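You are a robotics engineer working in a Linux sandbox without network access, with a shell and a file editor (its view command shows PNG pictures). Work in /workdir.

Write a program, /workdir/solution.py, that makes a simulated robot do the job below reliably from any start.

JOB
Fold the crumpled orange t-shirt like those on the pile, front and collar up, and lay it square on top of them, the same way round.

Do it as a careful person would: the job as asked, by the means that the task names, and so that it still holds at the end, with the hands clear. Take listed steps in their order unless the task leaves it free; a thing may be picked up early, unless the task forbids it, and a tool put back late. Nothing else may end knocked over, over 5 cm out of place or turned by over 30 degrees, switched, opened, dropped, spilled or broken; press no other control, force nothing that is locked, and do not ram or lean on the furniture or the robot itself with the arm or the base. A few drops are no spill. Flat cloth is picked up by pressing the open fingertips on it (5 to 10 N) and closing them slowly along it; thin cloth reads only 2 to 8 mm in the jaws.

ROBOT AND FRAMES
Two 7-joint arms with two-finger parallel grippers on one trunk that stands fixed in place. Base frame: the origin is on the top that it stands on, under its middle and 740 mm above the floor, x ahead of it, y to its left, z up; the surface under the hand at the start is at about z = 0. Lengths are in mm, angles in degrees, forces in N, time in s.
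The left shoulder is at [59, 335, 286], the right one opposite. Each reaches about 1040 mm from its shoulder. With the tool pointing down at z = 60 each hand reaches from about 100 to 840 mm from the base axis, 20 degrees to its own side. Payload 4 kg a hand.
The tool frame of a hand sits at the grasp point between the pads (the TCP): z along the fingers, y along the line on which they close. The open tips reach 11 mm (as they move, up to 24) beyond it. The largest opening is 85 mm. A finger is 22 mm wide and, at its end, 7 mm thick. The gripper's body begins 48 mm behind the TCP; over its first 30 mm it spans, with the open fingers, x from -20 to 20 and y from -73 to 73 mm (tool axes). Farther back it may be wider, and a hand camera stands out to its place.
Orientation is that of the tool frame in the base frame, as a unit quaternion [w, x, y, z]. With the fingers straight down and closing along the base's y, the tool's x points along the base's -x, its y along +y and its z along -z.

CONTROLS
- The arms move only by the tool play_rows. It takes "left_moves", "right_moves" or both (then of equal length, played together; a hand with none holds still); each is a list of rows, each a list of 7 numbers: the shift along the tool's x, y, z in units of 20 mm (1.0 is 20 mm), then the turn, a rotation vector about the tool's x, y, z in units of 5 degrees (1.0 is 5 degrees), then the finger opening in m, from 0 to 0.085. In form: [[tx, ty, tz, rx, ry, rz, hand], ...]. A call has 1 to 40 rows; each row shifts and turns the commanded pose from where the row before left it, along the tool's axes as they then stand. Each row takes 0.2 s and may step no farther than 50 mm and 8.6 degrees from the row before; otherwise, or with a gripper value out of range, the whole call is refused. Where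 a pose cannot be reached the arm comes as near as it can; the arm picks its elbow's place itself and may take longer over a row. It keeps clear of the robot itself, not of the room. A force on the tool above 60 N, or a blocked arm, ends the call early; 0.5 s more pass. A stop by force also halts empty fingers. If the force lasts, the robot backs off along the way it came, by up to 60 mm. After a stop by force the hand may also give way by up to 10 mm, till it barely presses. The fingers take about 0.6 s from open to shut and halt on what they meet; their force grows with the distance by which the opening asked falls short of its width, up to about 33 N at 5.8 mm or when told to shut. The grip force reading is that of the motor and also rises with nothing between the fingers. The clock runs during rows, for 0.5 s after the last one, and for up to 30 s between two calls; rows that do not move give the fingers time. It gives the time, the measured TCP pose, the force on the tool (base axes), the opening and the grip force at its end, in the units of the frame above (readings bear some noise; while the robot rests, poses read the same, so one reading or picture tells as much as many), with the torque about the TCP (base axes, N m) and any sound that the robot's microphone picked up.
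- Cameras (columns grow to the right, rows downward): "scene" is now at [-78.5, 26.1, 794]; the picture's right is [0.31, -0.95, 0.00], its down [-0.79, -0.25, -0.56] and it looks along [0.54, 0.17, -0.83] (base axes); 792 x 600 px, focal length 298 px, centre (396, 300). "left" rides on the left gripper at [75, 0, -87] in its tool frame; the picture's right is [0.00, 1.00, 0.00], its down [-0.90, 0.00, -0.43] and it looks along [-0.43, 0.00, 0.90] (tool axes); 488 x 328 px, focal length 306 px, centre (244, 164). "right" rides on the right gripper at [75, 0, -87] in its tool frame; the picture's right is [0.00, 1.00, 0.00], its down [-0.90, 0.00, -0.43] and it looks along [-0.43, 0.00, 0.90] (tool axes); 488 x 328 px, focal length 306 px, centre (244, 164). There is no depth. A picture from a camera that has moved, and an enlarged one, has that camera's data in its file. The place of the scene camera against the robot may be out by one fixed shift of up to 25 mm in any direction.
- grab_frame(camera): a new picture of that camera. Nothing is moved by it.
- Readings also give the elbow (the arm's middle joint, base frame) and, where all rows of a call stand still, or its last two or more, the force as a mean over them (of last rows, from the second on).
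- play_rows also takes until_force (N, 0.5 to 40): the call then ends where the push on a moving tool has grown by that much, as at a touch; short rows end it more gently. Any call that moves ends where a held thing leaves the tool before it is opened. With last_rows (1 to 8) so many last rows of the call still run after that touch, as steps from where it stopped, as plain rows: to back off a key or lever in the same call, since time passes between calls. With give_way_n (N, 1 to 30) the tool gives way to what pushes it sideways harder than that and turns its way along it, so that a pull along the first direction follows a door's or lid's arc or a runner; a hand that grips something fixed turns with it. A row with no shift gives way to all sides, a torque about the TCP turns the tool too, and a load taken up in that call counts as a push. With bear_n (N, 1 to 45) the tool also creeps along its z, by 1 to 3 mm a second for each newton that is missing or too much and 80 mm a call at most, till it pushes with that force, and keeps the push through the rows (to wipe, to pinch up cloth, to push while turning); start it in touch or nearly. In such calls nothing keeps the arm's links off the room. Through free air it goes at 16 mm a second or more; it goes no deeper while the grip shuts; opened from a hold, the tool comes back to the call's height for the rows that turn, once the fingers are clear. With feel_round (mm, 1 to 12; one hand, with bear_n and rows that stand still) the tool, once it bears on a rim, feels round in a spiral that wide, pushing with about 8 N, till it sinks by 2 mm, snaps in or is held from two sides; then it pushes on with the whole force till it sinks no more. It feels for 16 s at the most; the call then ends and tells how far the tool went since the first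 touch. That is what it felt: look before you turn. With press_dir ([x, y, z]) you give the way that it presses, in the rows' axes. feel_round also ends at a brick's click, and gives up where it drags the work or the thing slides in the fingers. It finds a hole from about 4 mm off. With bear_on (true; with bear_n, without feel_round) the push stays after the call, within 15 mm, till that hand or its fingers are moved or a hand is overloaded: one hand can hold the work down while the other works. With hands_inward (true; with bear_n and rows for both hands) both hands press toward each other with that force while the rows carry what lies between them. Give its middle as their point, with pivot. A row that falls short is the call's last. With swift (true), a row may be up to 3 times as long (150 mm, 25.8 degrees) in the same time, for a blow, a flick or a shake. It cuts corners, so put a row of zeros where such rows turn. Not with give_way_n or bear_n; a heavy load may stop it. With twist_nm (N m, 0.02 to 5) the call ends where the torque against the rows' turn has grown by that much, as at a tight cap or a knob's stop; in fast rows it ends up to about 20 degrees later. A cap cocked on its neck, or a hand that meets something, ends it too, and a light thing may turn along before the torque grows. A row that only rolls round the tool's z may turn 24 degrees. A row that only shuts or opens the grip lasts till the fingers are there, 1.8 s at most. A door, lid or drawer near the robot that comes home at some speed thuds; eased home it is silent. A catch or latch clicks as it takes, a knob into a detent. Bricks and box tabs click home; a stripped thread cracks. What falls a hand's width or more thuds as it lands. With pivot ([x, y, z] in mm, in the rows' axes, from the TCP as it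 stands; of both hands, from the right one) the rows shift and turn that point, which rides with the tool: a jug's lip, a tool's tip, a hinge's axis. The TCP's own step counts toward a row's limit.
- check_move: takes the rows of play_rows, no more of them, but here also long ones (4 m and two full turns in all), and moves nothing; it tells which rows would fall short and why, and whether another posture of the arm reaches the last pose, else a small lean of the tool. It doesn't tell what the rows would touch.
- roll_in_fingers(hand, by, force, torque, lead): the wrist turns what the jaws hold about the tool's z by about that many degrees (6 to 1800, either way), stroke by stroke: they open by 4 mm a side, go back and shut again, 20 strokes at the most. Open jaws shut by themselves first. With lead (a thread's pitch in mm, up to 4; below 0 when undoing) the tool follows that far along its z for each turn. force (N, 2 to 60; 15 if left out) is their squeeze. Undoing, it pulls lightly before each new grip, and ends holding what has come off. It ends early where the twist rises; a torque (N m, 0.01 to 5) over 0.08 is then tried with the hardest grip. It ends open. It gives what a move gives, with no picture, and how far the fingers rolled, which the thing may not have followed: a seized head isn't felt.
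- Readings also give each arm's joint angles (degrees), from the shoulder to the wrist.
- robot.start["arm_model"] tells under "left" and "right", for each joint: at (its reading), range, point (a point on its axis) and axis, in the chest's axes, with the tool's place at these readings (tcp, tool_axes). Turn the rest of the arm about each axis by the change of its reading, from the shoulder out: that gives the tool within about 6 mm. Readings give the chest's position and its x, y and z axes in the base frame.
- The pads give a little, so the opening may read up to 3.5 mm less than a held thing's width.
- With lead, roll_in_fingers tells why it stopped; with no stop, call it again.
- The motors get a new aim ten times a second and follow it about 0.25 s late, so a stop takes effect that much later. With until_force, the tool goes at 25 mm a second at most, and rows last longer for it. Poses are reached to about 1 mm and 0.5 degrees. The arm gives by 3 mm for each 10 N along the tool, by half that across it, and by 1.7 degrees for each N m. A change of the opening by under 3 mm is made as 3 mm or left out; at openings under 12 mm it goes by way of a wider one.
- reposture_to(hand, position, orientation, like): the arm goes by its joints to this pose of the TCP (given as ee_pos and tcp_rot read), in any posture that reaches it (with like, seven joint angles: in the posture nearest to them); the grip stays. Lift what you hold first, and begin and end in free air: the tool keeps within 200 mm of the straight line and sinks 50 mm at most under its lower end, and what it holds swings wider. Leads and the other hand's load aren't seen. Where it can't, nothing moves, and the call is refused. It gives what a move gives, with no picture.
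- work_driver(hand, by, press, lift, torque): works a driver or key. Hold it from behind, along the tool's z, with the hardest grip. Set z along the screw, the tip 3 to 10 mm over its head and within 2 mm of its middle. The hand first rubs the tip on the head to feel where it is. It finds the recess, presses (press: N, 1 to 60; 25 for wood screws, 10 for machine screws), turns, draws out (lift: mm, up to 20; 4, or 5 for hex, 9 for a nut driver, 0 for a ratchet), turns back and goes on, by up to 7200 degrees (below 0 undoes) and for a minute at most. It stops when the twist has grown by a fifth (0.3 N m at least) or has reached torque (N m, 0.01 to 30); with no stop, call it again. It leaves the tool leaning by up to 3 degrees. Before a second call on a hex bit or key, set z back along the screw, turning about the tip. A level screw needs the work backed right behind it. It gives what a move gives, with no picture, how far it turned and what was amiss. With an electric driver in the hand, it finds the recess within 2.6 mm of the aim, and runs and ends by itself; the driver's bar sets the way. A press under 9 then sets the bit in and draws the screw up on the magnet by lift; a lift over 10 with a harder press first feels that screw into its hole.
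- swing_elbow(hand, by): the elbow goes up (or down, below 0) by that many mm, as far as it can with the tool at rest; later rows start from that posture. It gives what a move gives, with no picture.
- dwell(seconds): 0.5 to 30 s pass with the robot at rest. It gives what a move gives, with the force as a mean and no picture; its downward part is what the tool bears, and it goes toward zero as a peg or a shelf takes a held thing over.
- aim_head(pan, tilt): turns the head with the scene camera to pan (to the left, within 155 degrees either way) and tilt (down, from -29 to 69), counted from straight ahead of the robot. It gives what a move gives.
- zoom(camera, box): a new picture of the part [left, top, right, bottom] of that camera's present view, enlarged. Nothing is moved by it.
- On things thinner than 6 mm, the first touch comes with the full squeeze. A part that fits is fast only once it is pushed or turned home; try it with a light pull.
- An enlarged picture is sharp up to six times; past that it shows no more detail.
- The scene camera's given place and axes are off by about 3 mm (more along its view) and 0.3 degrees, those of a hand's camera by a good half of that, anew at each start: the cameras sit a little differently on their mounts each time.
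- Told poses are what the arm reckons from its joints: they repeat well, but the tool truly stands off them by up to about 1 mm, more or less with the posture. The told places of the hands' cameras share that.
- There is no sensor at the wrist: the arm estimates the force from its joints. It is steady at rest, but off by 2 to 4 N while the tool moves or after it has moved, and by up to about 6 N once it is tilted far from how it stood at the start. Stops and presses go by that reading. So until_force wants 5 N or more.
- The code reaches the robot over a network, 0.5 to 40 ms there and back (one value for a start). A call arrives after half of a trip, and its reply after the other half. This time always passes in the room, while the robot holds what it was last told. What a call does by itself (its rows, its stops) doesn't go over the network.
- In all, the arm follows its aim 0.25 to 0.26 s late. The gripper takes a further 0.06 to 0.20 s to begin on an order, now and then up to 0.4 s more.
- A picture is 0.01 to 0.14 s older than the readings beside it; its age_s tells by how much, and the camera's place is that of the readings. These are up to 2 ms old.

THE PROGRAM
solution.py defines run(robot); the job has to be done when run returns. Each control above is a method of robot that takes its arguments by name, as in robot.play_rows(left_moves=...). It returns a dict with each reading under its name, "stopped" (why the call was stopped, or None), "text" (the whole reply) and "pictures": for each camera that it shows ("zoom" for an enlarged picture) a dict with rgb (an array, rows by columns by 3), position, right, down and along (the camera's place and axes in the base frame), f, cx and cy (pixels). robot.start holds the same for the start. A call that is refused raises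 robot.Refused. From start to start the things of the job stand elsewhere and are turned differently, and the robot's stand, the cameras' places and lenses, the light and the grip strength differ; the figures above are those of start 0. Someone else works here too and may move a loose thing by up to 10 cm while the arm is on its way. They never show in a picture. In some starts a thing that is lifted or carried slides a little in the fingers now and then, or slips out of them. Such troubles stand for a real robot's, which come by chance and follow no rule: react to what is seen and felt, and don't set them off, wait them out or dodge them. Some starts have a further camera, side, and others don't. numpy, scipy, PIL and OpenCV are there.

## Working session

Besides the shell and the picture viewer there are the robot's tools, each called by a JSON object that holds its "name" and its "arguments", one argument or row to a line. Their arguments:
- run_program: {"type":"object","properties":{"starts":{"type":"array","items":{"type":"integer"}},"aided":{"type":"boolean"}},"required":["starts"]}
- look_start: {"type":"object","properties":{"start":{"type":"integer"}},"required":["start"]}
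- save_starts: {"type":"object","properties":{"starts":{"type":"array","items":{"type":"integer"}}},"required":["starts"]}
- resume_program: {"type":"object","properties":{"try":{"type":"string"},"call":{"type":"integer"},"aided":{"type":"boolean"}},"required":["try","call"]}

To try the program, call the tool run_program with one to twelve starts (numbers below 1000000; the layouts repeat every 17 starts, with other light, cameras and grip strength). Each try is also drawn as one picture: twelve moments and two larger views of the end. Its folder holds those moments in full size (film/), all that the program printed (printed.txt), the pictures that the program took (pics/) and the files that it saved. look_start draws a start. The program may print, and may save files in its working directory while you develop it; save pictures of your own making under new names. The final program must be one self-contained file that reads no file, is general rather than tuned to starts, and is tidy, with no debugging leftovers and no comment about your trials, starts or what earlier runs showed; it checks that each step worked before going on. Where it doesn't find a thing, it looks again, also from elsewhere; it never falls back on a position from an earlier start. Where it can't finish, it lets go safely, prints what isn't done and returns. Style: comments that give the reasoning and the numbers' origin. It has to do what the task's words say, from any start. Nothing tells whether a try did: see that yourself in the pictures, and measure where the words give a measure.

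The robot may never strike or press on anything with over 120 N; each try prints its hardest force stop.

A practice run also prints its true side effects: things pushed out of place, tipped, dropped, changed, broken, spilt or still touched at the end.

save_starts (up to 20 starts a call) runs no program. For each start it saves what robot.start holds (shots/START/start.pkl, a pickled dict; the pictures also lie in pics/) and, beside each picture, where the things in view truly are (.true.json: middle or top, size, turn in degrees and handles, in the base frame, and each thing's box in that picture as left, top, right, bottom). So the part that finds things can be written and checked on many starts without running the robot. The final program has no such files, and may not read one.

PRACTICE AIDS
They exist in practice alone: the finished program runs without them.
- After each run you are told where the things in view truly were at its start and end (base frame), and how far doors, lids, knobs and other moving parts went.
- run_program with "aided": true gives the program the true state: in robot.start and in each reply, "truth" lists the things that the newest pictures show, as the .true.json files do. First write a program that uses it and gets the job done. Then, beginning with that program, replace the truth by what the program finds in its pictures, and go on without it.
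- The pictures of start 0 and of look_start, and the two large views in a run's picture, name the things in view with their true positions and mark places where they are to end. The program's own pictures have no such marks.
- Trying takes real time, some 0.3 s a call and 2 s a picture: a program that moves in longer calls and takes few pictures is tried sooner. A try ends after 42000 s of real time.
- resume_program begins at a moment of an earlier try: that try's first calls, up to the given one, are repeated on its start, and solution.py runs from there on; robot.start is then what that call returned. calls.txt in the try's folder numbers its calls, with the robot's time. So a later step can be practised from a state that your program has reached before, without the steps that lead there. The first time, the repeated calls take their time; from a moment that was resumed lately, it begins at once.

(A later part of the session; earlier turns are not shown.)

```bash
cd /workdir/dev; cat src/d_*.py src/e_*.py
```

```text
# ------------------------------------------------------------------- views
# All seeing is done with the hand cameras, whose places are known best.  Their
# pictures are mapped onto a plan of the table: row = y, column = x.
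CELL, PLAN_ORIGIN, PLAN_SIZE = 2., np.array([-600., -1200]), (900, 1200)
# Picture axes in the tool frame: right, down, along.
CAMERA_AXES = np.array([[0, 1, 0], [-.9017, 0, -.4323], [-.4323, 0, .9017]])
FIELD = np.array([.77, .51])       # slopes of the picture's edges, less a small margin


def cells_to_mm(cells):
    return PLAN_ORIGIN + CELL * np.asarray(cells, float)


def look_up(plan, xy):
    """Values of a plan at points; those outside it get the value at its rim."""
    column, row = np.moveaxis(np.clip(np.rint((xy - PLAN_ORIGIN) / CELL), 0, np.array(PLAN_SIZE) - 1).astype(int), -1, 0)
    return plan[row, column]


def filled(polygon):
    plan = np.zeros(PLAN_SIZE[::-1], np.uint8)
    return cv2.fillPoly(plan, [np.rint((polygon - PLAN_ORIGIN) / CELL).astype(np.int32)], 1) > 0


def distance_to(mask):
    return CELL * np.minimum(cv2.distanceTransform((~mask).astype(np.uint8), cv2.DIST_L2, 5), 1000)


def opened(mask, width):
    """A mask without its parts that are narrower than this."""
    return cv2.morphologyEx(mask.astype(np.uint8), cv2.MORPH_OPEN, np.ones([int(width / CELL) | 1] * 2)) > 0


def outlines(mask, least):
    """Outer outlines of the patches of at least this area, largest first."""
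    found = cv2.findContours(mask.astype(np.uint8), cv2.RETR_EXTERNAL, cv2.CHAIN_APPROX_NONE)[0]
    found = sorted(found, key=cv2.contourArea, reverse=True)
    return [cells_to_mm(c[:, 0]) for c in found if cv2.contourArea(c) * CELL ** 2 >= least]


def area(outline):
    return cv2.contourArea(outline.astype(np.float32))


def covering(hand, poses):
    """Centres and radii of balls that cover an arm; the first seven are its upper arm."""
    balls = posture(hand, poses)[0]
    chain = np.concatenate([np.broadcast_to(SHOULDER[hand], balls[..., :1, :].shape), balls[..., :9, :]], -2)
    _, y, z = tool_axes(poses)
    links = [chain[..., i // 2, :] / 2 + chain[..., (i + 1) // 2, :] / 2 for i in range(19)]
    fingers = [poses[..., :3] - back * z + side * (poses[..., 6:] / 2 + 5) * y for back in (8, 30, 52) for side in (-1, 1)]
    return np.concatenate([np.stack(links + fingers, -2), balls[..., 9:FINGERS, :]], -2), np.array([62] * 19 + [18] * 6 + [38] * 4)


def blocked(eye, rays, centres, radii):
    """Which lines of sight meet a ball."""
    centres = centres - eye[..., None, :]
    grazing = np.sqrt(np.maximum(dot(centres, centres) - radii ** 2, 0))
    return (rays / length(rays)[..., None] @ np.swapaxes(centres, -1, -2) > grazing[..., None, :]).any(-1)


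def unhidden(hand, poses, eye, axes, rays):
    """Which lines of sight of a hand's camera miss its fingers, its arm and the robot's posts."""
    slopes = rays @ np.swapaxes(axes, -1, -2)
    across, down = np.moveaxis(slopes[..., :2] / np.maximum(slopes[..., 2:], 1e-3), -1, 0)
    # The fingers rise from the lower edge of the picture; their tips are 125 mm from the lens.
    opening = poses[..., 6:]
    beside = abs(across) - opening / 2 / 125 + .01
    hidden = (down > .125 - (OPEN - opening) / 1200) & (beside > 0) & (beside < .08 + down)
    posts = np.array([(x, y, z, radius + 12) for x, y, radius, top in POSTS for z in range(0, top, 35)], float)
    centres, radii = covering(hand, poses)
    return ~(hidden | blocked(eye, rays, posts[:, :3], posts[:, 3]) | blocked(eye, rays, centres[..., :7, :], radii[:7]))


def sights(hand, poses, points):
    """The camera's place at these poses, its rays to the points, and which of them it shows."""
    tcp, tool = tool_frame(poses)
    eye, axes = tcp + tool @ CAMERA_AT, CAMERA_AXES @ np.swapaxes(tool, -1, -2)
    rays = points - eye[..., None, :]
    slopes = rays @ np.swapaxes(axes, -1, -2)
    return eye, rays, (abs(slopes[..., :2]) < FIELD * slopes[..., 2:]).all(-1) & unhidden(hand, poses, eye, axes, rays)


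def vantages(hand, centre):
    """Poses all over the hand's reach from which its camera looks at a point of the table."""
    turn, radius, z, roll = grid((-75, -45, -22, 0, 22, 45, 75), range(200, 701, 70), range(250, 571, 80), range(-135, 136, 45)).T
    course = np.clip(heading(hand, centre) + turn, *{'left': (-70, 115), 'right': (-115, 70)}[hand])    # in front of the posts
    poses = np.c_[around(hand, course, radius), z, course + roll, np.zeros((len(z), 2)), np.full(len(z), OPEN)]
    for _ in range(3):
        tcp, tool = tool_frame(poses)
        eye = tcp + tool @ CAMERA_AT
        away = centre - eye[:, :2]
        # The camera looks 26 degrees toward the fingers; the free part of its picture is 5 degrees above that.
        poses[:, 4:6] = unit(bearing(away)) * np.degrees(np.arctan2(length(away), eye[:, 2]))[:, None] + 21 * unit(poses[:, 3])
    return poses[length(poses[:, 4:6]) < 62]


class View:
    """A picture of a hand camera, without the parts that show the robot itself."""

    def __init__(self, picture, hand, poses):
        self.eye, self.focal = np.array(picture['position'], float), picture['f']
        self.axes = np.array([picture[k] for k in ('right', 'down', 'along')], float)
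        # Pixel indices name pixel centres, half a pixel in from the picture's own coordinates.
        self.centre = np.array([picture['cx'], picture['cy']]) - .5
        self.colour = cv2.GaussianBlur(picture['rgb'].astype(np.float32), (0, 0), .8) + 1
        height, width = self.colour.shape[:2]
        rays = at(grid(range(2, width, 4), range(2, height, 4)) - self.centre, self.focal) @ self.axes
        clear = (unhidden(hand, poses[hand], self.eye, self.axes, rays)
                 & ~blocked(self.eye, rays, *covering(OTHER[hand], poses[OTHER[hand]])))
        clear = clear.reshape(len(range(2, width, 4)), -1).T
        self.valid = cv2.resize(clear.astype(np.float32), (width, height)) > .9
        red, green, blue = np.moveaxis(self.colour, -1, 0)
        # Ratios of the channels hold in light and shade, but not from one light or camera to the next.  The
        # cloth has 27 to 45 % as much blue as red and the table 2.2 times that, so the limit is set between them.
        warm = self.valid & (red > 25) & (green > .42 * red) & (green < .9 * red)
        sure = (blue / red)[warm & (blue < .48 * red)]
        self.orange = warm & (blue < red * (min(1.45 * np.median(sure), .61) if len(sure) > 600 else .48))

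    def plan(self, image, height=0):
        """An image of this view on the plan, taken to lie at that height; 0 where it is not seen."""
        steps = np.stack([(CELL, 0, 0), (0, CELL, 0), at(PLAN_ORIGIN, height) - self.eye], 1)
        lens = np.array([[self.focal, 0, self.centre[0]], [0, self.focal, self.centre[1]], [0, 0, 1]])
        return cv2.warpPerspective(image.astype(np.float32), lens @ self.axes @ steps, PLAN_SIZE,
                                   flags=cv2.INTER_LINEAR | cv2.WARP_INVERSE_MAP)

    def sample(self, image, points):
        """Values of an image at points in the room, and whether the view shows these."""
        slopes = (points - self.eye) @ self.axes.T
        where = (self.centre + self.focal * slopes[:, :2] / np.maximum(slopes[:, 2:], 1)).astype(np.float32)[None]
        values, shown = (cv2.remap(i.astype(np.float32), where, None, cv2.INTER_LINEAR)[0] for i in (image, self.valid))
        return values, shown > .99

    def ground(self):
        """The point of the table's plane behind each pixel."""
        rays = at(np.moveaxis(np.indices(self.valid.shape)[::-1], 0, -1) - self.centre, self.focal) @ self.axes
        return self.eye[:2] - rays[..., :2] * self.eye[2] / np.minimum(rays[..., 2:], -1)

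    def shirt(self):
        """The orange cloth with its print and the blur round its edge."""
        return ndimage.maximum_filter(ndimage.binary_fill_holes(self.orange), 19)

    def seen(self, height=0):
        return self.plan(self.valid, height) > .99


# -------------------------------------------------------------------- room

def blend(views, image_of, height=0):
    """Mean of an image over the views on the plan, and where any of them sees."""
    total, count = 0, 0
    for view in views:
        seen = view.seen(height)
        total, count = total + (view.plan(image_of(view), height).T * seen.T).T, count + seen
    return (total.T / np.maximum(count, 1).T).T, count > 0


def find_table(views):
    """The table's four edges as (outward normal, offset), and those of them that are walls.

    An edge lies in the table's plane, so it falls on the same line in all views,
    and it is darker on its outer side: the floor, or the shadow in the seam to a
    wall.  Beyond a seam it gets bright again, and that tells the walls.
    """
    slope, count = 0, 0
    for view in views:
        shade = cv2.GaussianBlur(view.plan(np.log(view.colour.sum(-1))), (0, 0), 1.5)
        seen = cv2.erode(view.seen().astype(np.uint8), np.ones((11, 11)))
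        slope, count = slope + np.stack(np.gradient(shade)[::-1], -1) * seen[..., None], count + seen
    darker = -slope / np.maximum(count, 1)[..., None] / CELL
    rows, columns = np.nonzero(length(darker) > .008)       # 0.8 % a mm: above stains and soft shadows
    points, normals = cells_to_mm(np.c_[columns, rows]), bearing(darker[rows, columns])
    feet = np.array(POSTS, float)[:3, :2]

    def line(angle):
        offsets = points[abs(wrap(normals - angle)) < 12] @ unit(angle)
        votes, bins = np.histogram(offsets, np.arange((feet @ unit(angle)).max() + 35, 1500, 4))
        votes = np.convolve(votes, (1, 2, 1), 'same')
        return votes.max(), bins[votes.argmax()] + 2

    turn = max(np.arange(0, 90, .5), key=lambda a: sum(line(a + side)[0] for side in (0, 90, 180, 270)))
    edges = [(unit(turn + side), line(turn + side)[1]) for side in (0, 90, 180, 270)]
    corners = np.array([n * d + m * e for (n, d), (m, e) in zip(edges, edges[1:] + edges[:1])])
    light, seen = blend(views, lambda view: view.colour.sum(-1))
    walls = []
    for (normal, offset), a, b in zip(edges, np.roll(corners, 1, 0), corners):
        spots = np.linspace(a, b, 60)[:, None] + np.array([4, 8, 12, 60])[:, None] * normal
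        values = look_up(light, spots)[look_up(seen, spots).all(1)]
        if len(values) > 10 and np.median(values[:, :3].min(1) / values[:, 3]) < .85:
            walls.append((normal, offset + 8))
    return corners, walls


def rectangle(outline, near):
    """Frame at the centre of the least rectangle round an outline, turned least from `near`; its size."""
    centre, _, angle = cv2.minAreaRect(outline.astype(np.float32))
    frame = np.array([*centre, near + wrap(angle - near, 90)])
    return frame, np.ptp(to_local(frame, outline), axis=0)


class Pile:
    """The folded shirts: a frame at their middle with y toward the collar, their size and height."""

    def __init__(self, frame, size, top):
        self.frame, self.size, self.top = frame, size, top
        self.body = size - (7, 12)       # what to fold to: folds spread a little, and the collar's points stand out

    def local(self, margin=0):
        half = self.size / 2 + margin
        return box(half[0], -half[1], half[1])

    def outline(self, margin=0):
        return to_world(self.frame, self.local(margin))


class Room:
    """The table, its walls, and what stands on it apart from the orange shirt."""

    def __init__(self, views):
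        self.corners, self.walls = find_table(views)
        self.top = filled(self.corners)
        self.to_edge = distance_to(~self.top) - distance_to(self.top)
        # What the survey could not see counts as taken, except right round the robot's own posts.
        self.things = np.zeros_like(self.top)
        posts = np.any([filled(box(105, -105, 105) + (x, y)) for x, y, _, _ in POSTS[:3]], 0)
        self.blind = opened(self.top & ~np.any([view.seen() for view in views], 0) & ~posts, 50)
        self.note(views)

    def tint(self, view):
        """Colour of each pixel as against the bare table's, whatever the light and the camera's cast."""
        tint = np.log(view.colour[..., ::2] / view.colour[..., 1:2])
        on_table = look_up(self.top, view.ground()) & view.valid & ~view.orange
        if on_table.sum() < 2000:
            return np.zeros_like(tint)
        light = view.colour.sum(-1)
        return tint - np.median(tint[on_table & (light >= np.median(light[on_table]))], 0)

    def foreign(self, views, height):
        """Where the views show something that is not the table, and where the shirt does not hide that.

        The table's own tint varies by 0.05; a pale blue basket differs from it by 0.2.
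        """
        other = blend(views, lambda view: (length(self.tint(view)) > .13) & ~view.shirt(), height)[0]
        shown = blend(views, lambda view: ~view.shirt(), height)[0]
        return opened((other > shown / 2) & (shown > .3) & (self.to_edge > 12), 14), shown > .3

    def note(self, views):
        """Bring the plan of the things up to date where these views see."""
        foreign, shown = self.foreign(views, 20)
        self.things = opened(np.where(shown, foreign, self.things), 14)
        self.outlines = [cv2.convexHull(o.astype(np.float32))[:, 0].astype(float) for o in outlines(self.things, 2500)]
        self.to_things = distance_to(np.any([self.blind] + [filled(o) for o in self.outlines], 0))

    def cramp(self, cloth):
        """How tight it is for cloth to lie at these points."""
        to_posts = np.min([length(cloth - (x, y)) - radius for x, y, radius, _ in POSTS[:3]], 0)
        return (excess(look_up(self.to_edge, cloth).min(-1), 45, -5) + excess(to_posts.min(-1), 45, 5)
                + excess(look_up(self.to_things, cloth).min(-1), 70, 15))

    def pile_outline(self):
        """The thing whose size is most like that of a shirt folded in thirds and in half."""
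        misfits = [abs(np.log(np.sort(rectangle(o, 0)[1]) / (.58 * 2 * HEM, NECK[1] / 2))).max() for o in self.outlines]
        return self.outlines[np.argmin(misfits)] if misfits and min(misfits) < .25 else None

    def measure_pile(self, view, near, top):
        """The top shirt of the pile, from a view that shows all four sides; None if it does not."""
        tint = view.plan(self.tint(view), top - 6)        # its rounded rim lies a little below its top
        seen = view.seen(top - 6)
        known = filled(near) & seen & (length(tint) > .13)
        if known.sum() * CELL ** 2 < 5000:
            return None
        colour = np.median(tint[known], 0)
        same = opened(seen & (length(tint - colour) < length(colour) / 2) & (self.to_edge > 0), 6)
        found = [o for o in outlines(same, 15000) if length(o.mean(0) - near.mean(0)) < 200]
        if not found or np.mean(look_up(distance_to(~seen), found[0]) < 6) > .15:       # a whole side is 22 %
            return None
        frame, size = rectangle(found[0], 0)
        if size[0] > size[1]:
            frame, size = rectangle(found[0], frame[2] + 90)
        # A print sits on the chest, and that lies toward the fold, away from the collar.
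        printed = (distance_to(~filled(found[0])) > 8) & ~same
        if printed.sum() * CELL ** 2 < 300:
            return None
        if to_local(frame, cells_to_mm(np.argwhere(printed)[:, ::-1])).mean(0)[1] > 0:
            frame[2] = wrap(frame[2] + 180)
        return Pile(frame, size + 10, top)                # the rim's last 5 mm are lost in its shadow
```

```bash
cd /workdir/dev; cat src/f_*.py src/g_*.py
```

```text
# ----------------------------------------------------------------- strokes
# The shirt's right half, lying flat: x from its middle, y from its hem.  These
# are the measures of the small t-shirt, taken from pictures of it laid out.
HEM, ARMPIT, SLEEVE, SEAM, NECK, NAPE = 160, (161, 252), (205, 360), (130, 392), (50, 428), (0, 413)
CUFFS = 470        # between two hands that hold it taut by its cuffs

# A stroke gives each hand that takes part a list of poses in some frame, as a
# rule a grip and then the way along which the cloth is led.
SPARE = 11         # the outer finger comes down this far outside the cloth's edge
THIN, THICK = 39, 60   # openings for a bare edge and for one with more layers a little way behind it
OVERHANG = 54      # the collar is laid this far past the hem, which makes the front as long as on the pile
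AJAR = 13          # down to this opening the fingers close slowly; by then the cloth has risen between them


def grip(edge, inward, opening=THIN, lean=2):
    """The pose of a pinch on an edge: its inner finger stays, its outer one sweeps the edge in.

    On a stack the fingers lean, so that the outer one is on the table while the
    inner one is on top of the cloth.
    """
    along = unit(inward)
    return pose(np.asarray(edge) + along * (opening - SPARE), max(2.5, .45 * lean), inward + 90, along * lean, opening)


def inward_of(grips):
    """A grip's direction into the cloth and its lean; it always leans that way a little."""
    along = unit(grips[..., 3] - 90)
    lean = dot(grips[..., 4:6], along)
    return along * np.sign(lean)[..., None], abs(lean)


def tipping(grip):
    """A grip's tilt about the line on which the fingers close."""
    return dot(grip[4:6], unit(grip[3]))


def over(grips):
    """Where the open hand waits above a grip."""
    poses = grips.copy()
    poses[..., :3] += at(-inward_of(grips)[0] * grips[..., 6:] / 2, CLEAR)
    return poses


def way(points, inward=90, tilt=(0, 0)):
    return [pose(p[:2], p[2], inward + 90, tilt) for p in points]


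def arc(start, end, height, inward, count):
    """Half an ellipse from one point over to another."""
    angles = np.linspace(0, np.pi, count + 1)[1:, None]
    start, end = np.asarray(start, float), np.asarray(end, float)
    return way(start + (end - start) * (1 - np.cos(angles)) / 2 + np.sin(angles) * [0, 0, height], inward)


def pair(side):
    """Each hand with the sign of its x, given that of the left one."""
    return ('left', side), ('right', -side)


def drag(hand):
    """Hang the shirt from one point and draw it down along -y: its lowest point trails."""
    return {hand: way([(0, 440, 496), (0, 220, 255), (0, 0, 12)])}


def spread(side, span):
    """Hang it from two tips and draw it down along -y, so that it falls open behind the hands."""
    return {h: way([(s * span / 2, 400, 400), (s * span / 2, 200, 200), (s * span / 2, 0, 11)], 90 + 90 * s)
            for h, s in pair(side)}


def take_hem(side, half=HEM, edges=(0, 0)):
    """Grips on the hem's corners; `edges` tells where its edge lies at either hand."""
    return {h: [grip((s * (half - 10), y), 90)] for (h, s), y in zip(pair(side), edges)}


def lay_by_hem(side):
    """The collar touches first; the hands travel the shirt's length, or a pleat would be left across it."""
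    return {h: way([(s * (HEM - 12), y, z) for y, z in ((447, 426), (242, 216), (47, 24), (22, 9))]) for h, s in pair(side)}


def take_side(side, sleeve_hand, sleeve=(SLEEVE[0], SLEEVE[1] - 14), hem=(HEM, 14)):
    return {h: [grip((side * x, y), 90 + 90 * side)] for h, (x, y) in ((sleeve_hand, sleeve), (OTHER[sleeve_hand], hem))}


def fold_side(grips, side, half_width, count=2):
    """Fold one side in by its sleeve and its hem corner; the bend takes up 8 mm of cloth.

    The sleeve is let go higher up, since the other one may lie there already.
    """
    stroke = {}
    for hand, (first,) in grips.items():
        end = side * (2 * half_width + 8) - first[0]
        stroke[hand] = [first, *arc(first[:3], (end, first[1], 24 if first[1] > ARMPIT[1] else 11), .45 * abs(end - first[0]), 90 + 90 * side, count)]
    return stroke


def tow(side, half_span, distance):
    """Draw the strip nearer by its hem."""
    grips = {h: grip((s * half_span, 0), 90, lean=4) for h, s in pair(side)}
    return {h: [g, *way([(g[0], g[1] - distance, 9)])] for h, g in grips.items()}


def fold_in_half(side, spots):
    """Take the strip by its shoulders, flaps and all, and bring them over to the hem.

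    The hands rise and sink at less than 45 degrees, so that they never pull at the half that stays.
    """
    stroke = {}
    for hand, s in pair(side):
        x = spots[s][0] + 2 * s                    # a little wider keeps the collar edge taut
        stroke[hand] = [grip(spots[s], -90, THICK, 5), *way([(x, 200, 165), (x, THICK - SPARE - OVERHANG, 26)], -90)]
    return stroke


def take_packet(side, half_span, size):
    """Take the folded shirt (frame at its middle, y to the collar) by its fold, so that both halves hang down."""
    return {h: [grip((s * half_span, -size / 2), 90, lean=9),
                *way([(s * half_span, 90 - size / 2, 76), (s * half_span, 180 - size / 2, size + 20)])]
            for h, s in pair(side)}


def lay_packet(side, half_span, size, top):
    """The collar touches first.  The hands sink as fast as they travel, so that nothing slides on what lies below.

    They come 8 mm closer than they took hold: drawn taut, the fold would widen and stand up as a ridge.
    """
    hang = size - (THIN - SPARE)
    steps = ((-20, hang + 70), (0, hang + 22), (hang / 2, hang / 2 + 24), (hang + 4, 22))
    return {h: way([(s * (half_span - 4), size / 2 - y, top + z) for y, z in steps], 90, (0, 15)) for h, s in pair(side)}


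def put(frame, stroke):
    """A stroke in a frame, or in each of many frames."""
    return {h: placed(np.asarray(frame)[..., None, :], np.array(poses)) for h, poses in stroke.items()}


def slant(poses):
    """How far the line from the right hand to the left one is turned from lying square across the robot."""
    return wrap(bearing(np.subtract(poses['left'], poses['right'])) - 90)


def joined(first, second):
    """One stroke after another.  Two hands turn with the line between them, so that the cloth is not wrung."""
    stroke = {}
    for hand in first:
        old = np.array(first[hand])
        new = np.array(np.broadcast_to(second[hand], old.shape[:-2] + second[hand].shape[-2:]))
        if len(first) == 2:
            turn = slant(second) - slant(first)[..., -1:]
        else:
            turn = heading(hand, new) - heading(hand, old)[..., -1:]
        new[..., 3] = old[..., -1:, 3] + turn
        stroke[hand] = np.concatenate([old, new], -2)
    return stroke


def moved(frames, x, y, turn=0):
    return np.concatenate([to_world(frames, np.array([x, y], float)), frames[..., 2:] + turn], -1)


def sideways(frames, end):
    """The shirt's own frame after it was spread by one side, with its hem toward this end of the x axis."""
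    return moved(frames, end * 180, HEM - 28, end * 90)


def rate(room, stroke, keep=7):
    """Strain of a stroke with the best tilts and each camera on its better side; and the stroke so done.

    For many frames at once, only the strains are given.
    """
    fits = {}
    for hand, poses in stroke.items():
        both = np.stack([poses, poses + [0, 0, 0, 180, 0, 0, 0]], -3)
        grips = int(poses[..., 0, 6].max() > 0)
        # Rather than roll the wrist near its stop, a hand twists the tuft that it holds.
        roll = roll_of(hand, both)
        roll += wrap(roll[..., :1]) - roll[..., :1]
        twist = np.clip(np.clip(roll, -135, 135) - roll, -50, 50) * (np.arange(roll.shape[-1]) >= grips)
        both[..., 3] += twist
        if len(stroke) == 2:
            # A camera that stands out toward a near hand needs both hands to lean apart.
            across = (stroke[OTHER[hand]] - poses)[..., None, :, :2]
            facing = (dot(unit(both[..., 3]), across) > .7 * length(across)) & (length(across) < 220)
            both[..., 4:6] += 10 * facing[..., None] * unit(both[..., 3])
        first = both[..., :grips, :]
        parts = [eased(hand, first, room.walls, keep, over(first)), eased(hand, both[..., grips:, :], room.walls, keep)]
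        options, balls, strain = (np.concatenate(p, axis) for p, axis in zip(zip(*parts), (-3, -4, -2)))
        middle = np.concatenate([over(first), both[..., grips:, :]], -2)[..., :2]       # the open gripper is 146 mm wide
        near = excess(look_up(room.to_things, middle), 95, 62) + excess(look_up(room.to_edge, both[..., :2]), 45, 10)
        extra = excess(abs(roll + twist), 150, 170) + (twist / 30) ** 2 + near * (both[..., 2] < 40)
        options[..., grips:, :, :] = both[..., grips:, None, :]      # along the way, the tilts are chosen when it is played
        fits[hand] = options, balls, strain + extra[..., None]
    hands = [h for h in HANDS if h in stroke]
    # The axes are: frames, first camera's side, second one's, poses, first tilt, second tilt.
    total = fits[hands[0]][2][..., :, None, :, :, None]
    if len(hands) == 2:
        total = total + fits['right'][2][..., None, :, :, None, :] + crowding(
            fits['left'][1][..., :, None, :, :, None, :, :], fits['right'][1][..., None, :, :, None, :, :, :])
    each = total.min((-1, -2))
    whole = (each.max(-1) + each.mean(-1)) / 2
    if whole.ndim > 2:
        return whole.min((-1, -2)), None
    sides = np.unravel_index(whole.argmin(), whole.shape)
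    tilts = np.array([np.unravel_index(t.argmin(), t.shape) for t in total[sides]]).T
    stroke = {h: fits[h][0][side, np.arange(len(tilt)), tilt] for h, side, tilt in zip(hands, sides, tilts)}
    for poses in stroke.values():
        # A tipped finger works with the low third of its 22 mm, so the hand is set off till that is on the spot.
        poses[:, :2] += np.clip(tipping(poses[0]), -8, 8) * unit(poses[:, 3])
    return whole.min(), stroke


def least(room, *strokes, keep=1):
    return np.min([rate(room, stroke, keep)[0] for stroke in strokes], 0)


def patch(half_widths):
    """Points that cover a shape given as (y, half width) pairs."""
    rows, widths = np.array(half_widths, float).T
    rows_at = np.unique(np.r_[rows, np.arange(rows[0], rows[-1], 60)])
    return np.array([(share * np.interp(y, rows, widths), y) for y in rows_at for share in np.linspace(-1, 1, 7)])


def best_frame(room, cloth, costs):
    """The frame on the table in which the cloth has room and the strokes strain the arms least."""
    def ranked(frames, keep):
        total = room.cramp(to_world(frames[:, None], cloth))
        for cost, count in zip([None, *costs], np.geomspace(keep, keep / 10, len(costs) + 1)):
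            total = total + (cost(frames) if cost else 0)
            order = np.argsort(total)[:int(count)]
            frames, total = frames[order], total[order]
        return frames, total

    spots = grid(np.arange(0, 900, 35), np.arange(-800, 800, 35))
    spots = spots[(look_up(room.to_edge, spots) > 0)
                  & (np.max([length(spots - SHOULDER[h][:2]) for h in HANDS], 0) < 1000)]
    frames = np.array([(*spot, turn) for spot in spots for turn in range(0, 360, 10)], float)
    frames, total = ranked(frames[room.cramp(to_world(frames[:, None], cloth)) < 2 * LIMIT], 4000)
    if not len(frames):
        raise Trouble('there is no room on the table')
    frames, total = ranked((frames[:4, None] + grid((-14, 0, 14), (-14, 0, 14), (-4, 0, 4))).reshape(-1, 3), 1000)
    return frames[0], total[0]


DRAGGED = patch(((-25, 40), (250, 125), (480, 100)))
SPREAD = patch(((-30, 240), (200, 230), (365, 170)))
FLAT = patch(((0, HEM), (250, HEM + 10), (360, SLEEVE[0]), (NECK[1], 60)))
STRIP = patch(((0, 92), (NECK[1], 92)))
PACKET = patch(((-45, 120), (230, 120)))
TOWS = (0, *range(40, 221, 15))


class Layout:
    """Where on the table each step is done."""

    def __init__(self, room, pile):
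        self.room, self.pile = room, pile
        _, self.shift, self.side = min(((*self.pile_place(pile, side), side) for side in (-1, 1)), key=lambda found: found[0])
        # Folding in half turns the collar end round, so the hands' sides swap between the two frames.
        self.flat = best_frame(room, FLAT, [
            lambda f: least(room, put(f, lay_by_hem(-self.side))),
            lambda f: np.maximum(*[least(room, put(f, take_hem(side))) for side in (1, -1)]),
            lambda f: self.side_fold(f, 1),
            lambda f: self.side_fold(f, -1),
            self.last_steps])[0]
        self.drags = {h: best_frame(room, DRAGGED, [
            lambda f: least(room, put(f, drag(h))),
            lambda f: least(room, put(f, {h: [grip((0, -20), 90)], OTHER[h]: [grip((0, 470), -90)]})),
            lambda f: least(room, put(f, {OTHER[h]: [grip((0, 280), -90)]}))])[0] for h in HANDS}
        self.spread, _, self.spread_side = min(((*best_frame(room, SPREAD, [
            lambda f: least(room, put(f, spread(side, CUFFS))),
            lambda f: least(room, put(moved(f, 0, 340, 180), take_hem(-side))),
            lambda f: least(room, *[put(sideways(f, end), take_hem(s)) for end in (1, -1) for s in (1, -1)]),
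            *[lambda f, h=h, s=s: least(room, put(f, {h: [grip((s * 90, 330), -90 - s * 35)],
                                                      OTHER[h]: [grip((-s * 220, 0), 90 - s * 55)]}))
              for h, s in pair(side)]]), side) for side in (-1, 1)), key=lambda found: found[1])
        self.planned_cramp = self.cramp()

    def cramp(self):
        places = (self.flat, FLAT), (self.spread, SPREAD), *[(frame, DRAGGED) for frame in self.drags.values()]
        return sum(self.room.cramp(to_world(frame, shape)) for frame, shape in places)

    def outdated(self):
        """Whether something has come to stand in the way since."""
        return self.cramp() > self.planned_cramp + LIMIT

    def onto_pile(self, side, frame):
        return put(frame, lay_packet(side, self.pile.body[0] / 2 - 22, self.pile.body[1], self.pile.top))

    def pile_place(self, pile, side):
        """The least strain of laying the shirt on the pile, and how far the pile must slide along its axes for that."""
        shifts = np.array([(0, 0)] + [unit(a) * d for a in (0, 90, 180, 270) for d in range(40, 321, 40)])
        frames = np.array([moved(pile.frame, *shift) for shift in shifts])
        cost = 6 * (length(shifts) > 0) + length(shifts) / 80 + least(self.room, self.onto_pile(side, frames), keep=4)
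        cost += excess(look_up(self.room.to_edge, to_world(frames[:, None], pile.local())).min(-1), 20, -5)
        return cost.min(), shifts[cost.argmin()]

    def side_fold(self, frames, side):
        return least(self.room, *[put(frames, fold_side(take_side(side, h), side, self.pile.body[0] / 2)) for h in HANDS])

    def finishing(self, frames, distance):
        """Strain of the last steps if the strip is first towed this far."""
        half, size = self.pile.body[0] / 2, self.pile.body[1]
        towed = moved(frames, 0, -distance)
        carry = joined(put(moved(towed, 0, size / 2 - OVERHANG, 180), take_packet(self.side, half - 22, size)),
                       self.onto_pile(self.side, moved(self.pile.frame, *self.shift)))
        carry = {h: poses[..., [0, 2, 3, -1], :] for h, poses in carry.items()}
        cost = least(self.room, put(towed, fold_in_half(-self.side, {s: (s * (half - 25), 420) for s in (1, -1)})), keep=4) + least(self.room, carry, keep=4)
        if distance:
            cost = cost + 2 + least(self.room, put(frames, tow(-self.side, half - 20, distance)), keep=4)
        return cost + self.room.cramp(to_world(towed[..., None, :], STRIP))

    def last_steps(self, frames):
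        return np.min([self.finishing(frames, distance) for distance in TOWS[::4]], 0)


# ------------------------------------------------------------------- shirt
HALF_OUTLINE = np.array([(0, 0), (HEM, 0), ARMPIT, SLEEVE, SEAM, NECK, NAPE], float)
BODY = border(np.r_[HALF_OUTLINE, HALF_OUTLINE[-2:0:-1] * (-1, 1)], 12)
BODY = BODY[(BODY[:, 1] < ARMPIT[1] - 25) | (abs(BODY[:, 0]) < 100)]     # the sleeves lie differently each time
PRINT = 2750       # the area of the picture on its chest
DISC = np.array([spot for spot in grid(*[range(-48, 49, 6)] * 2) if length(spot) < 50])


class Shirt:
    """The orange shirt as seen from above.  Where views overlap, the earlier one counts."""

    def __init__(self, views, room, height):
        self.views = views
        cloth = seen = np.zeros(PLAN_SIZE[::-1], bool)
        for view in views:
            cloth, seen = np.where(seen, cloth, view.plan(view.orange, height) > .5), seen | view.seen(height)
        cloth &= seen & (room.to_edge > -100)
        found = outlines(~opened(~cloth, 6), 3000)
        self.found = bool(found)
        if not found:
            return
        self.trace(found[0])
        inside = filled(found[0])
        self.whole = look_up(distance_to(~seen), self.outline).min() > 6
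        self.to_print = distance_to(~cloth & inside)
        self.print = cells_to_mm(np.argwhere(opened(inside & seen & ~cloth, 8))[:, ::-1])
        self.shows_print = len(self.print) * CELL ** 2 > PRINT / 4

    def trace(self, line):
        """Note the outline, anticlockwise and with a point every 2 mm, and its corners and notches."""
        self.depth = distance_to(~filled(line)) - distance_to(filled(line))       # negative outside the cloth
        line = line[::-1] if cv2.contourArea(line.astype(np.float32), True) < 0 else line
        line = ndimage.gaussian_filter1d(line, 1.5, axis=0, mode='wrap')
        along = np.cumsum(length(line - np.roll(line, 1, 0)))
        line = self.outline = np.stack([np.interp(np.arange(0, along[-1], CELL), along, c, period=along[-1]) for c in line.T], 1)
        bend = wrap(bearing(np.roll(line, -18, 0) - line) - bearing(line - np.roll(line, 18, 0)))
        self.corners, self.notches = (np.flatnonzero((b > 45) & (b == ndimage.maximum_filter1d(b, 41, mode='wrap')))
                                      for b in (bend, -bend))

    def inward(self, point):
        """The bearing into the cloth from a point of its outline."""
        return bearing(DISC[look_up(self.depth, point + DISC) > 0].mean(0))

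    def farthest(self, point):
        return self.outline[np.argmax(length(self.outline - point))]

    def neighbours(self, frame):
        """Two tips to hold next, after a lay by two others that ended on the x axis of this frame.

        The shirt falls open when it hangs from two neighbours among its sleeves and hem corners.
        """
        line, count = self.outline, len(self.outline)
        x, y = to_local(frame, line).T
        ends = {way: line[np.argmax(-way * x - y)] for way in (1, -1)}      # reached along the outline either way
        free = self.corners[y[self.corners] > 90]
        # A free sleeve has a corner within 110 mm of its armpit's notch; on the hem's side there is none so near.
        cuffs = [(way * (corner - notch) % count * CELL, notch, way)
                 for notch in self.notches[y[self.notches] > 70] for corner in free for way in (1, -1)]
        if not cuffs or min(cuffs)[0] > 110:
            lowest = line[max(free, key=y.__getitem__, default=np.argmax(y))]
            return lowest, min(ends.values(), key=lambda end: abs(length(end - lowest) - 2 * HEM))
        _, notch, way = min(cuffs)
        along = way * (free - notch) % count * CELL
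        cuff = line[free[np.argmax(along * (along < 170))]]                 # the cuff's upper corner
        # The end that was held beyond its shoulder is the other sleeve if it is far off, or else the neck.
        if length(ends[way] - cuff) > 320:
            return cuff, ends[way]
        return cuff, next((tip for tip in line[free[np.argsort(-along)]] if length(tip - cuff) > 220), ends[-way])

    def edge(self, frame, axis, sign, where):
        """How far the cloth reaches along an axis of a frame, in a finger's width round `where` on the other axis."""
        local = to_local(frame, self.outline)
        off = abs(local[:, 1 - axis] - where)
        return np.max(sign * local[off < off.min() + 5, axis])

    def cuff(self, frame, side):
        """The upper corner of a sleeve of the flat shirt."""
        return self.outline[np.argmax(to_local(frame, self.outline) @ (side, .5))]

    def askew(self, frame):
        """Whether a sleeve is tucked in or the collar is off the middle: the body, a tube, has rolled off its seams."""
        x = to_local(frame, self.outline)[:, 0]
        collar = np.subtract(*[self.edge(frame, 0, side, NAPE[1] - 5) for side in (1, -1)]) / 2
        return min(x.max(), -x.min()) < HEM + 12 or abs(collar) > 21

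    def droops(self, frame):
        """Whether a shoulder has a pleat; smooth, it reaches out 165 mm just below its seam."""
        return min(self.edge(frame, 0, side, SEAM[1] - 12) for side in (1, -1)) < 146

    def side_grips(self, frame, side, sleeve_hand):
        """Grips on one side of the flat shirt: on the sleeve's tip and on the hem's corner."""
        sleeve = to_local(frame, self.cuff(frame, side))[1] - 14
        return take_side(side, sleeve_hand, *[(self.edge(frame, 0, side, y), y) for y in (sleeve, 14)])

    def hem(self):
        """The hem's frame and half width if it lies open: a straight edge of its length between square corners."""
        line, count, corners = self.outline, len(self.outline), self.corners
        best = None, 1
        for a, b in ((a, b) for a in corners for b in corners if 1.55 * HEM < length(line[b] - line[a]) < 2.15 * HEM):
            frame = np.array([*(line[a] + line[b]) / 2, bearing(line[b] - line[a])])
            local = to_local(frame, np.roll(line, -a, 0))
            end = (b - a) % count
            sides = local[-np.arange(20, 70)] - local[0], local[(end + np.arange(20, 70)) % count] - local[end]
            misfit = max(abs(local[:end, 1]).max() / 30, abs(wrap(bearing(np.concatenate(sides)) - 90)).max() / 30)
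            if misfit < best[1]:
                best = (frame, local[end, 0]), misfit
        return best[0]

    def fit(self, points, frame):
        """The frame near the given one in which these points lie best on the outline, and their misfit.

        The misfit leaves out the worst twentieth of them: a turned-up corner does not count.
        """
        for step in (16, 8, 4, 2, 1):
            frames = frame + grid(*[range(-2, 3)] * 3) * (step, step, step / 4)
            frame = frames[np.minimum(abs(look_up(self.depth, to_world(frames[:, None], points))), 25).mean(-1).argmin()]
        return frame, np.percentile(abs(look_up(self.depth, to_world(frame, points))), 95)

    def faces_up(self, frame):
        """Whether all the print shows on this frame's middle line, toward -y: a twist or a loose flap hides some."""
        if len(self.print) * CELL ** 2 < .8 * PRINT:
            return False
        x, y = to_local(frame, self.print).mean(0)
        return abs(x) < 18 and y < -18

    def squared(self, near):
        """Frame and size of the rectangle that the shirt fills, and by how much its outline strays from that.

        Each side lies where the outline runs along it for the most part.  Whatever sticks out counts, but for
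        slivers of light round an edge; the rounded corners and the neck's dip, a tenth of the outline, do not.
        """
        outline = (outlines(opened(self.depth > 0, 8), 0) or [self.outline])[0]
        frame = rectangle(outline, near)[0]
        for _ in range(3):
            local = to_local(frame, self.outline)
            sides = np.r_[local.T, -local.T] / np.tile(np.ptp(local, axis=0), 2)[:, None]
            sides = [local[(sides.argmax(0) == i) & (abs(sides[1 - i % 2]) < .4)] for i in range(4)]
            if min(map(len, sides)) < 10:
                return frame, np.ptp(local, axis=0), np.inf
            reach = np.array([np.median(side[:, i % 2]) for i, side in enumerate(sides)])
            slant = np.mean([np.polyfit(side[:, 1], side[:, 0], 1)[0] for side in sides[::2]])
            frame = moved(frame, *(reach[:2] + reach[2:]) / 2, -np.degrees(slant))
        size = reach[:2] - reach[2:]
        beyond = (abs(to_local(frame, outline)) - size / 2).max(1)
        return frame, size, max(beyond.max(), -np.percentile(beyond, 10))
```

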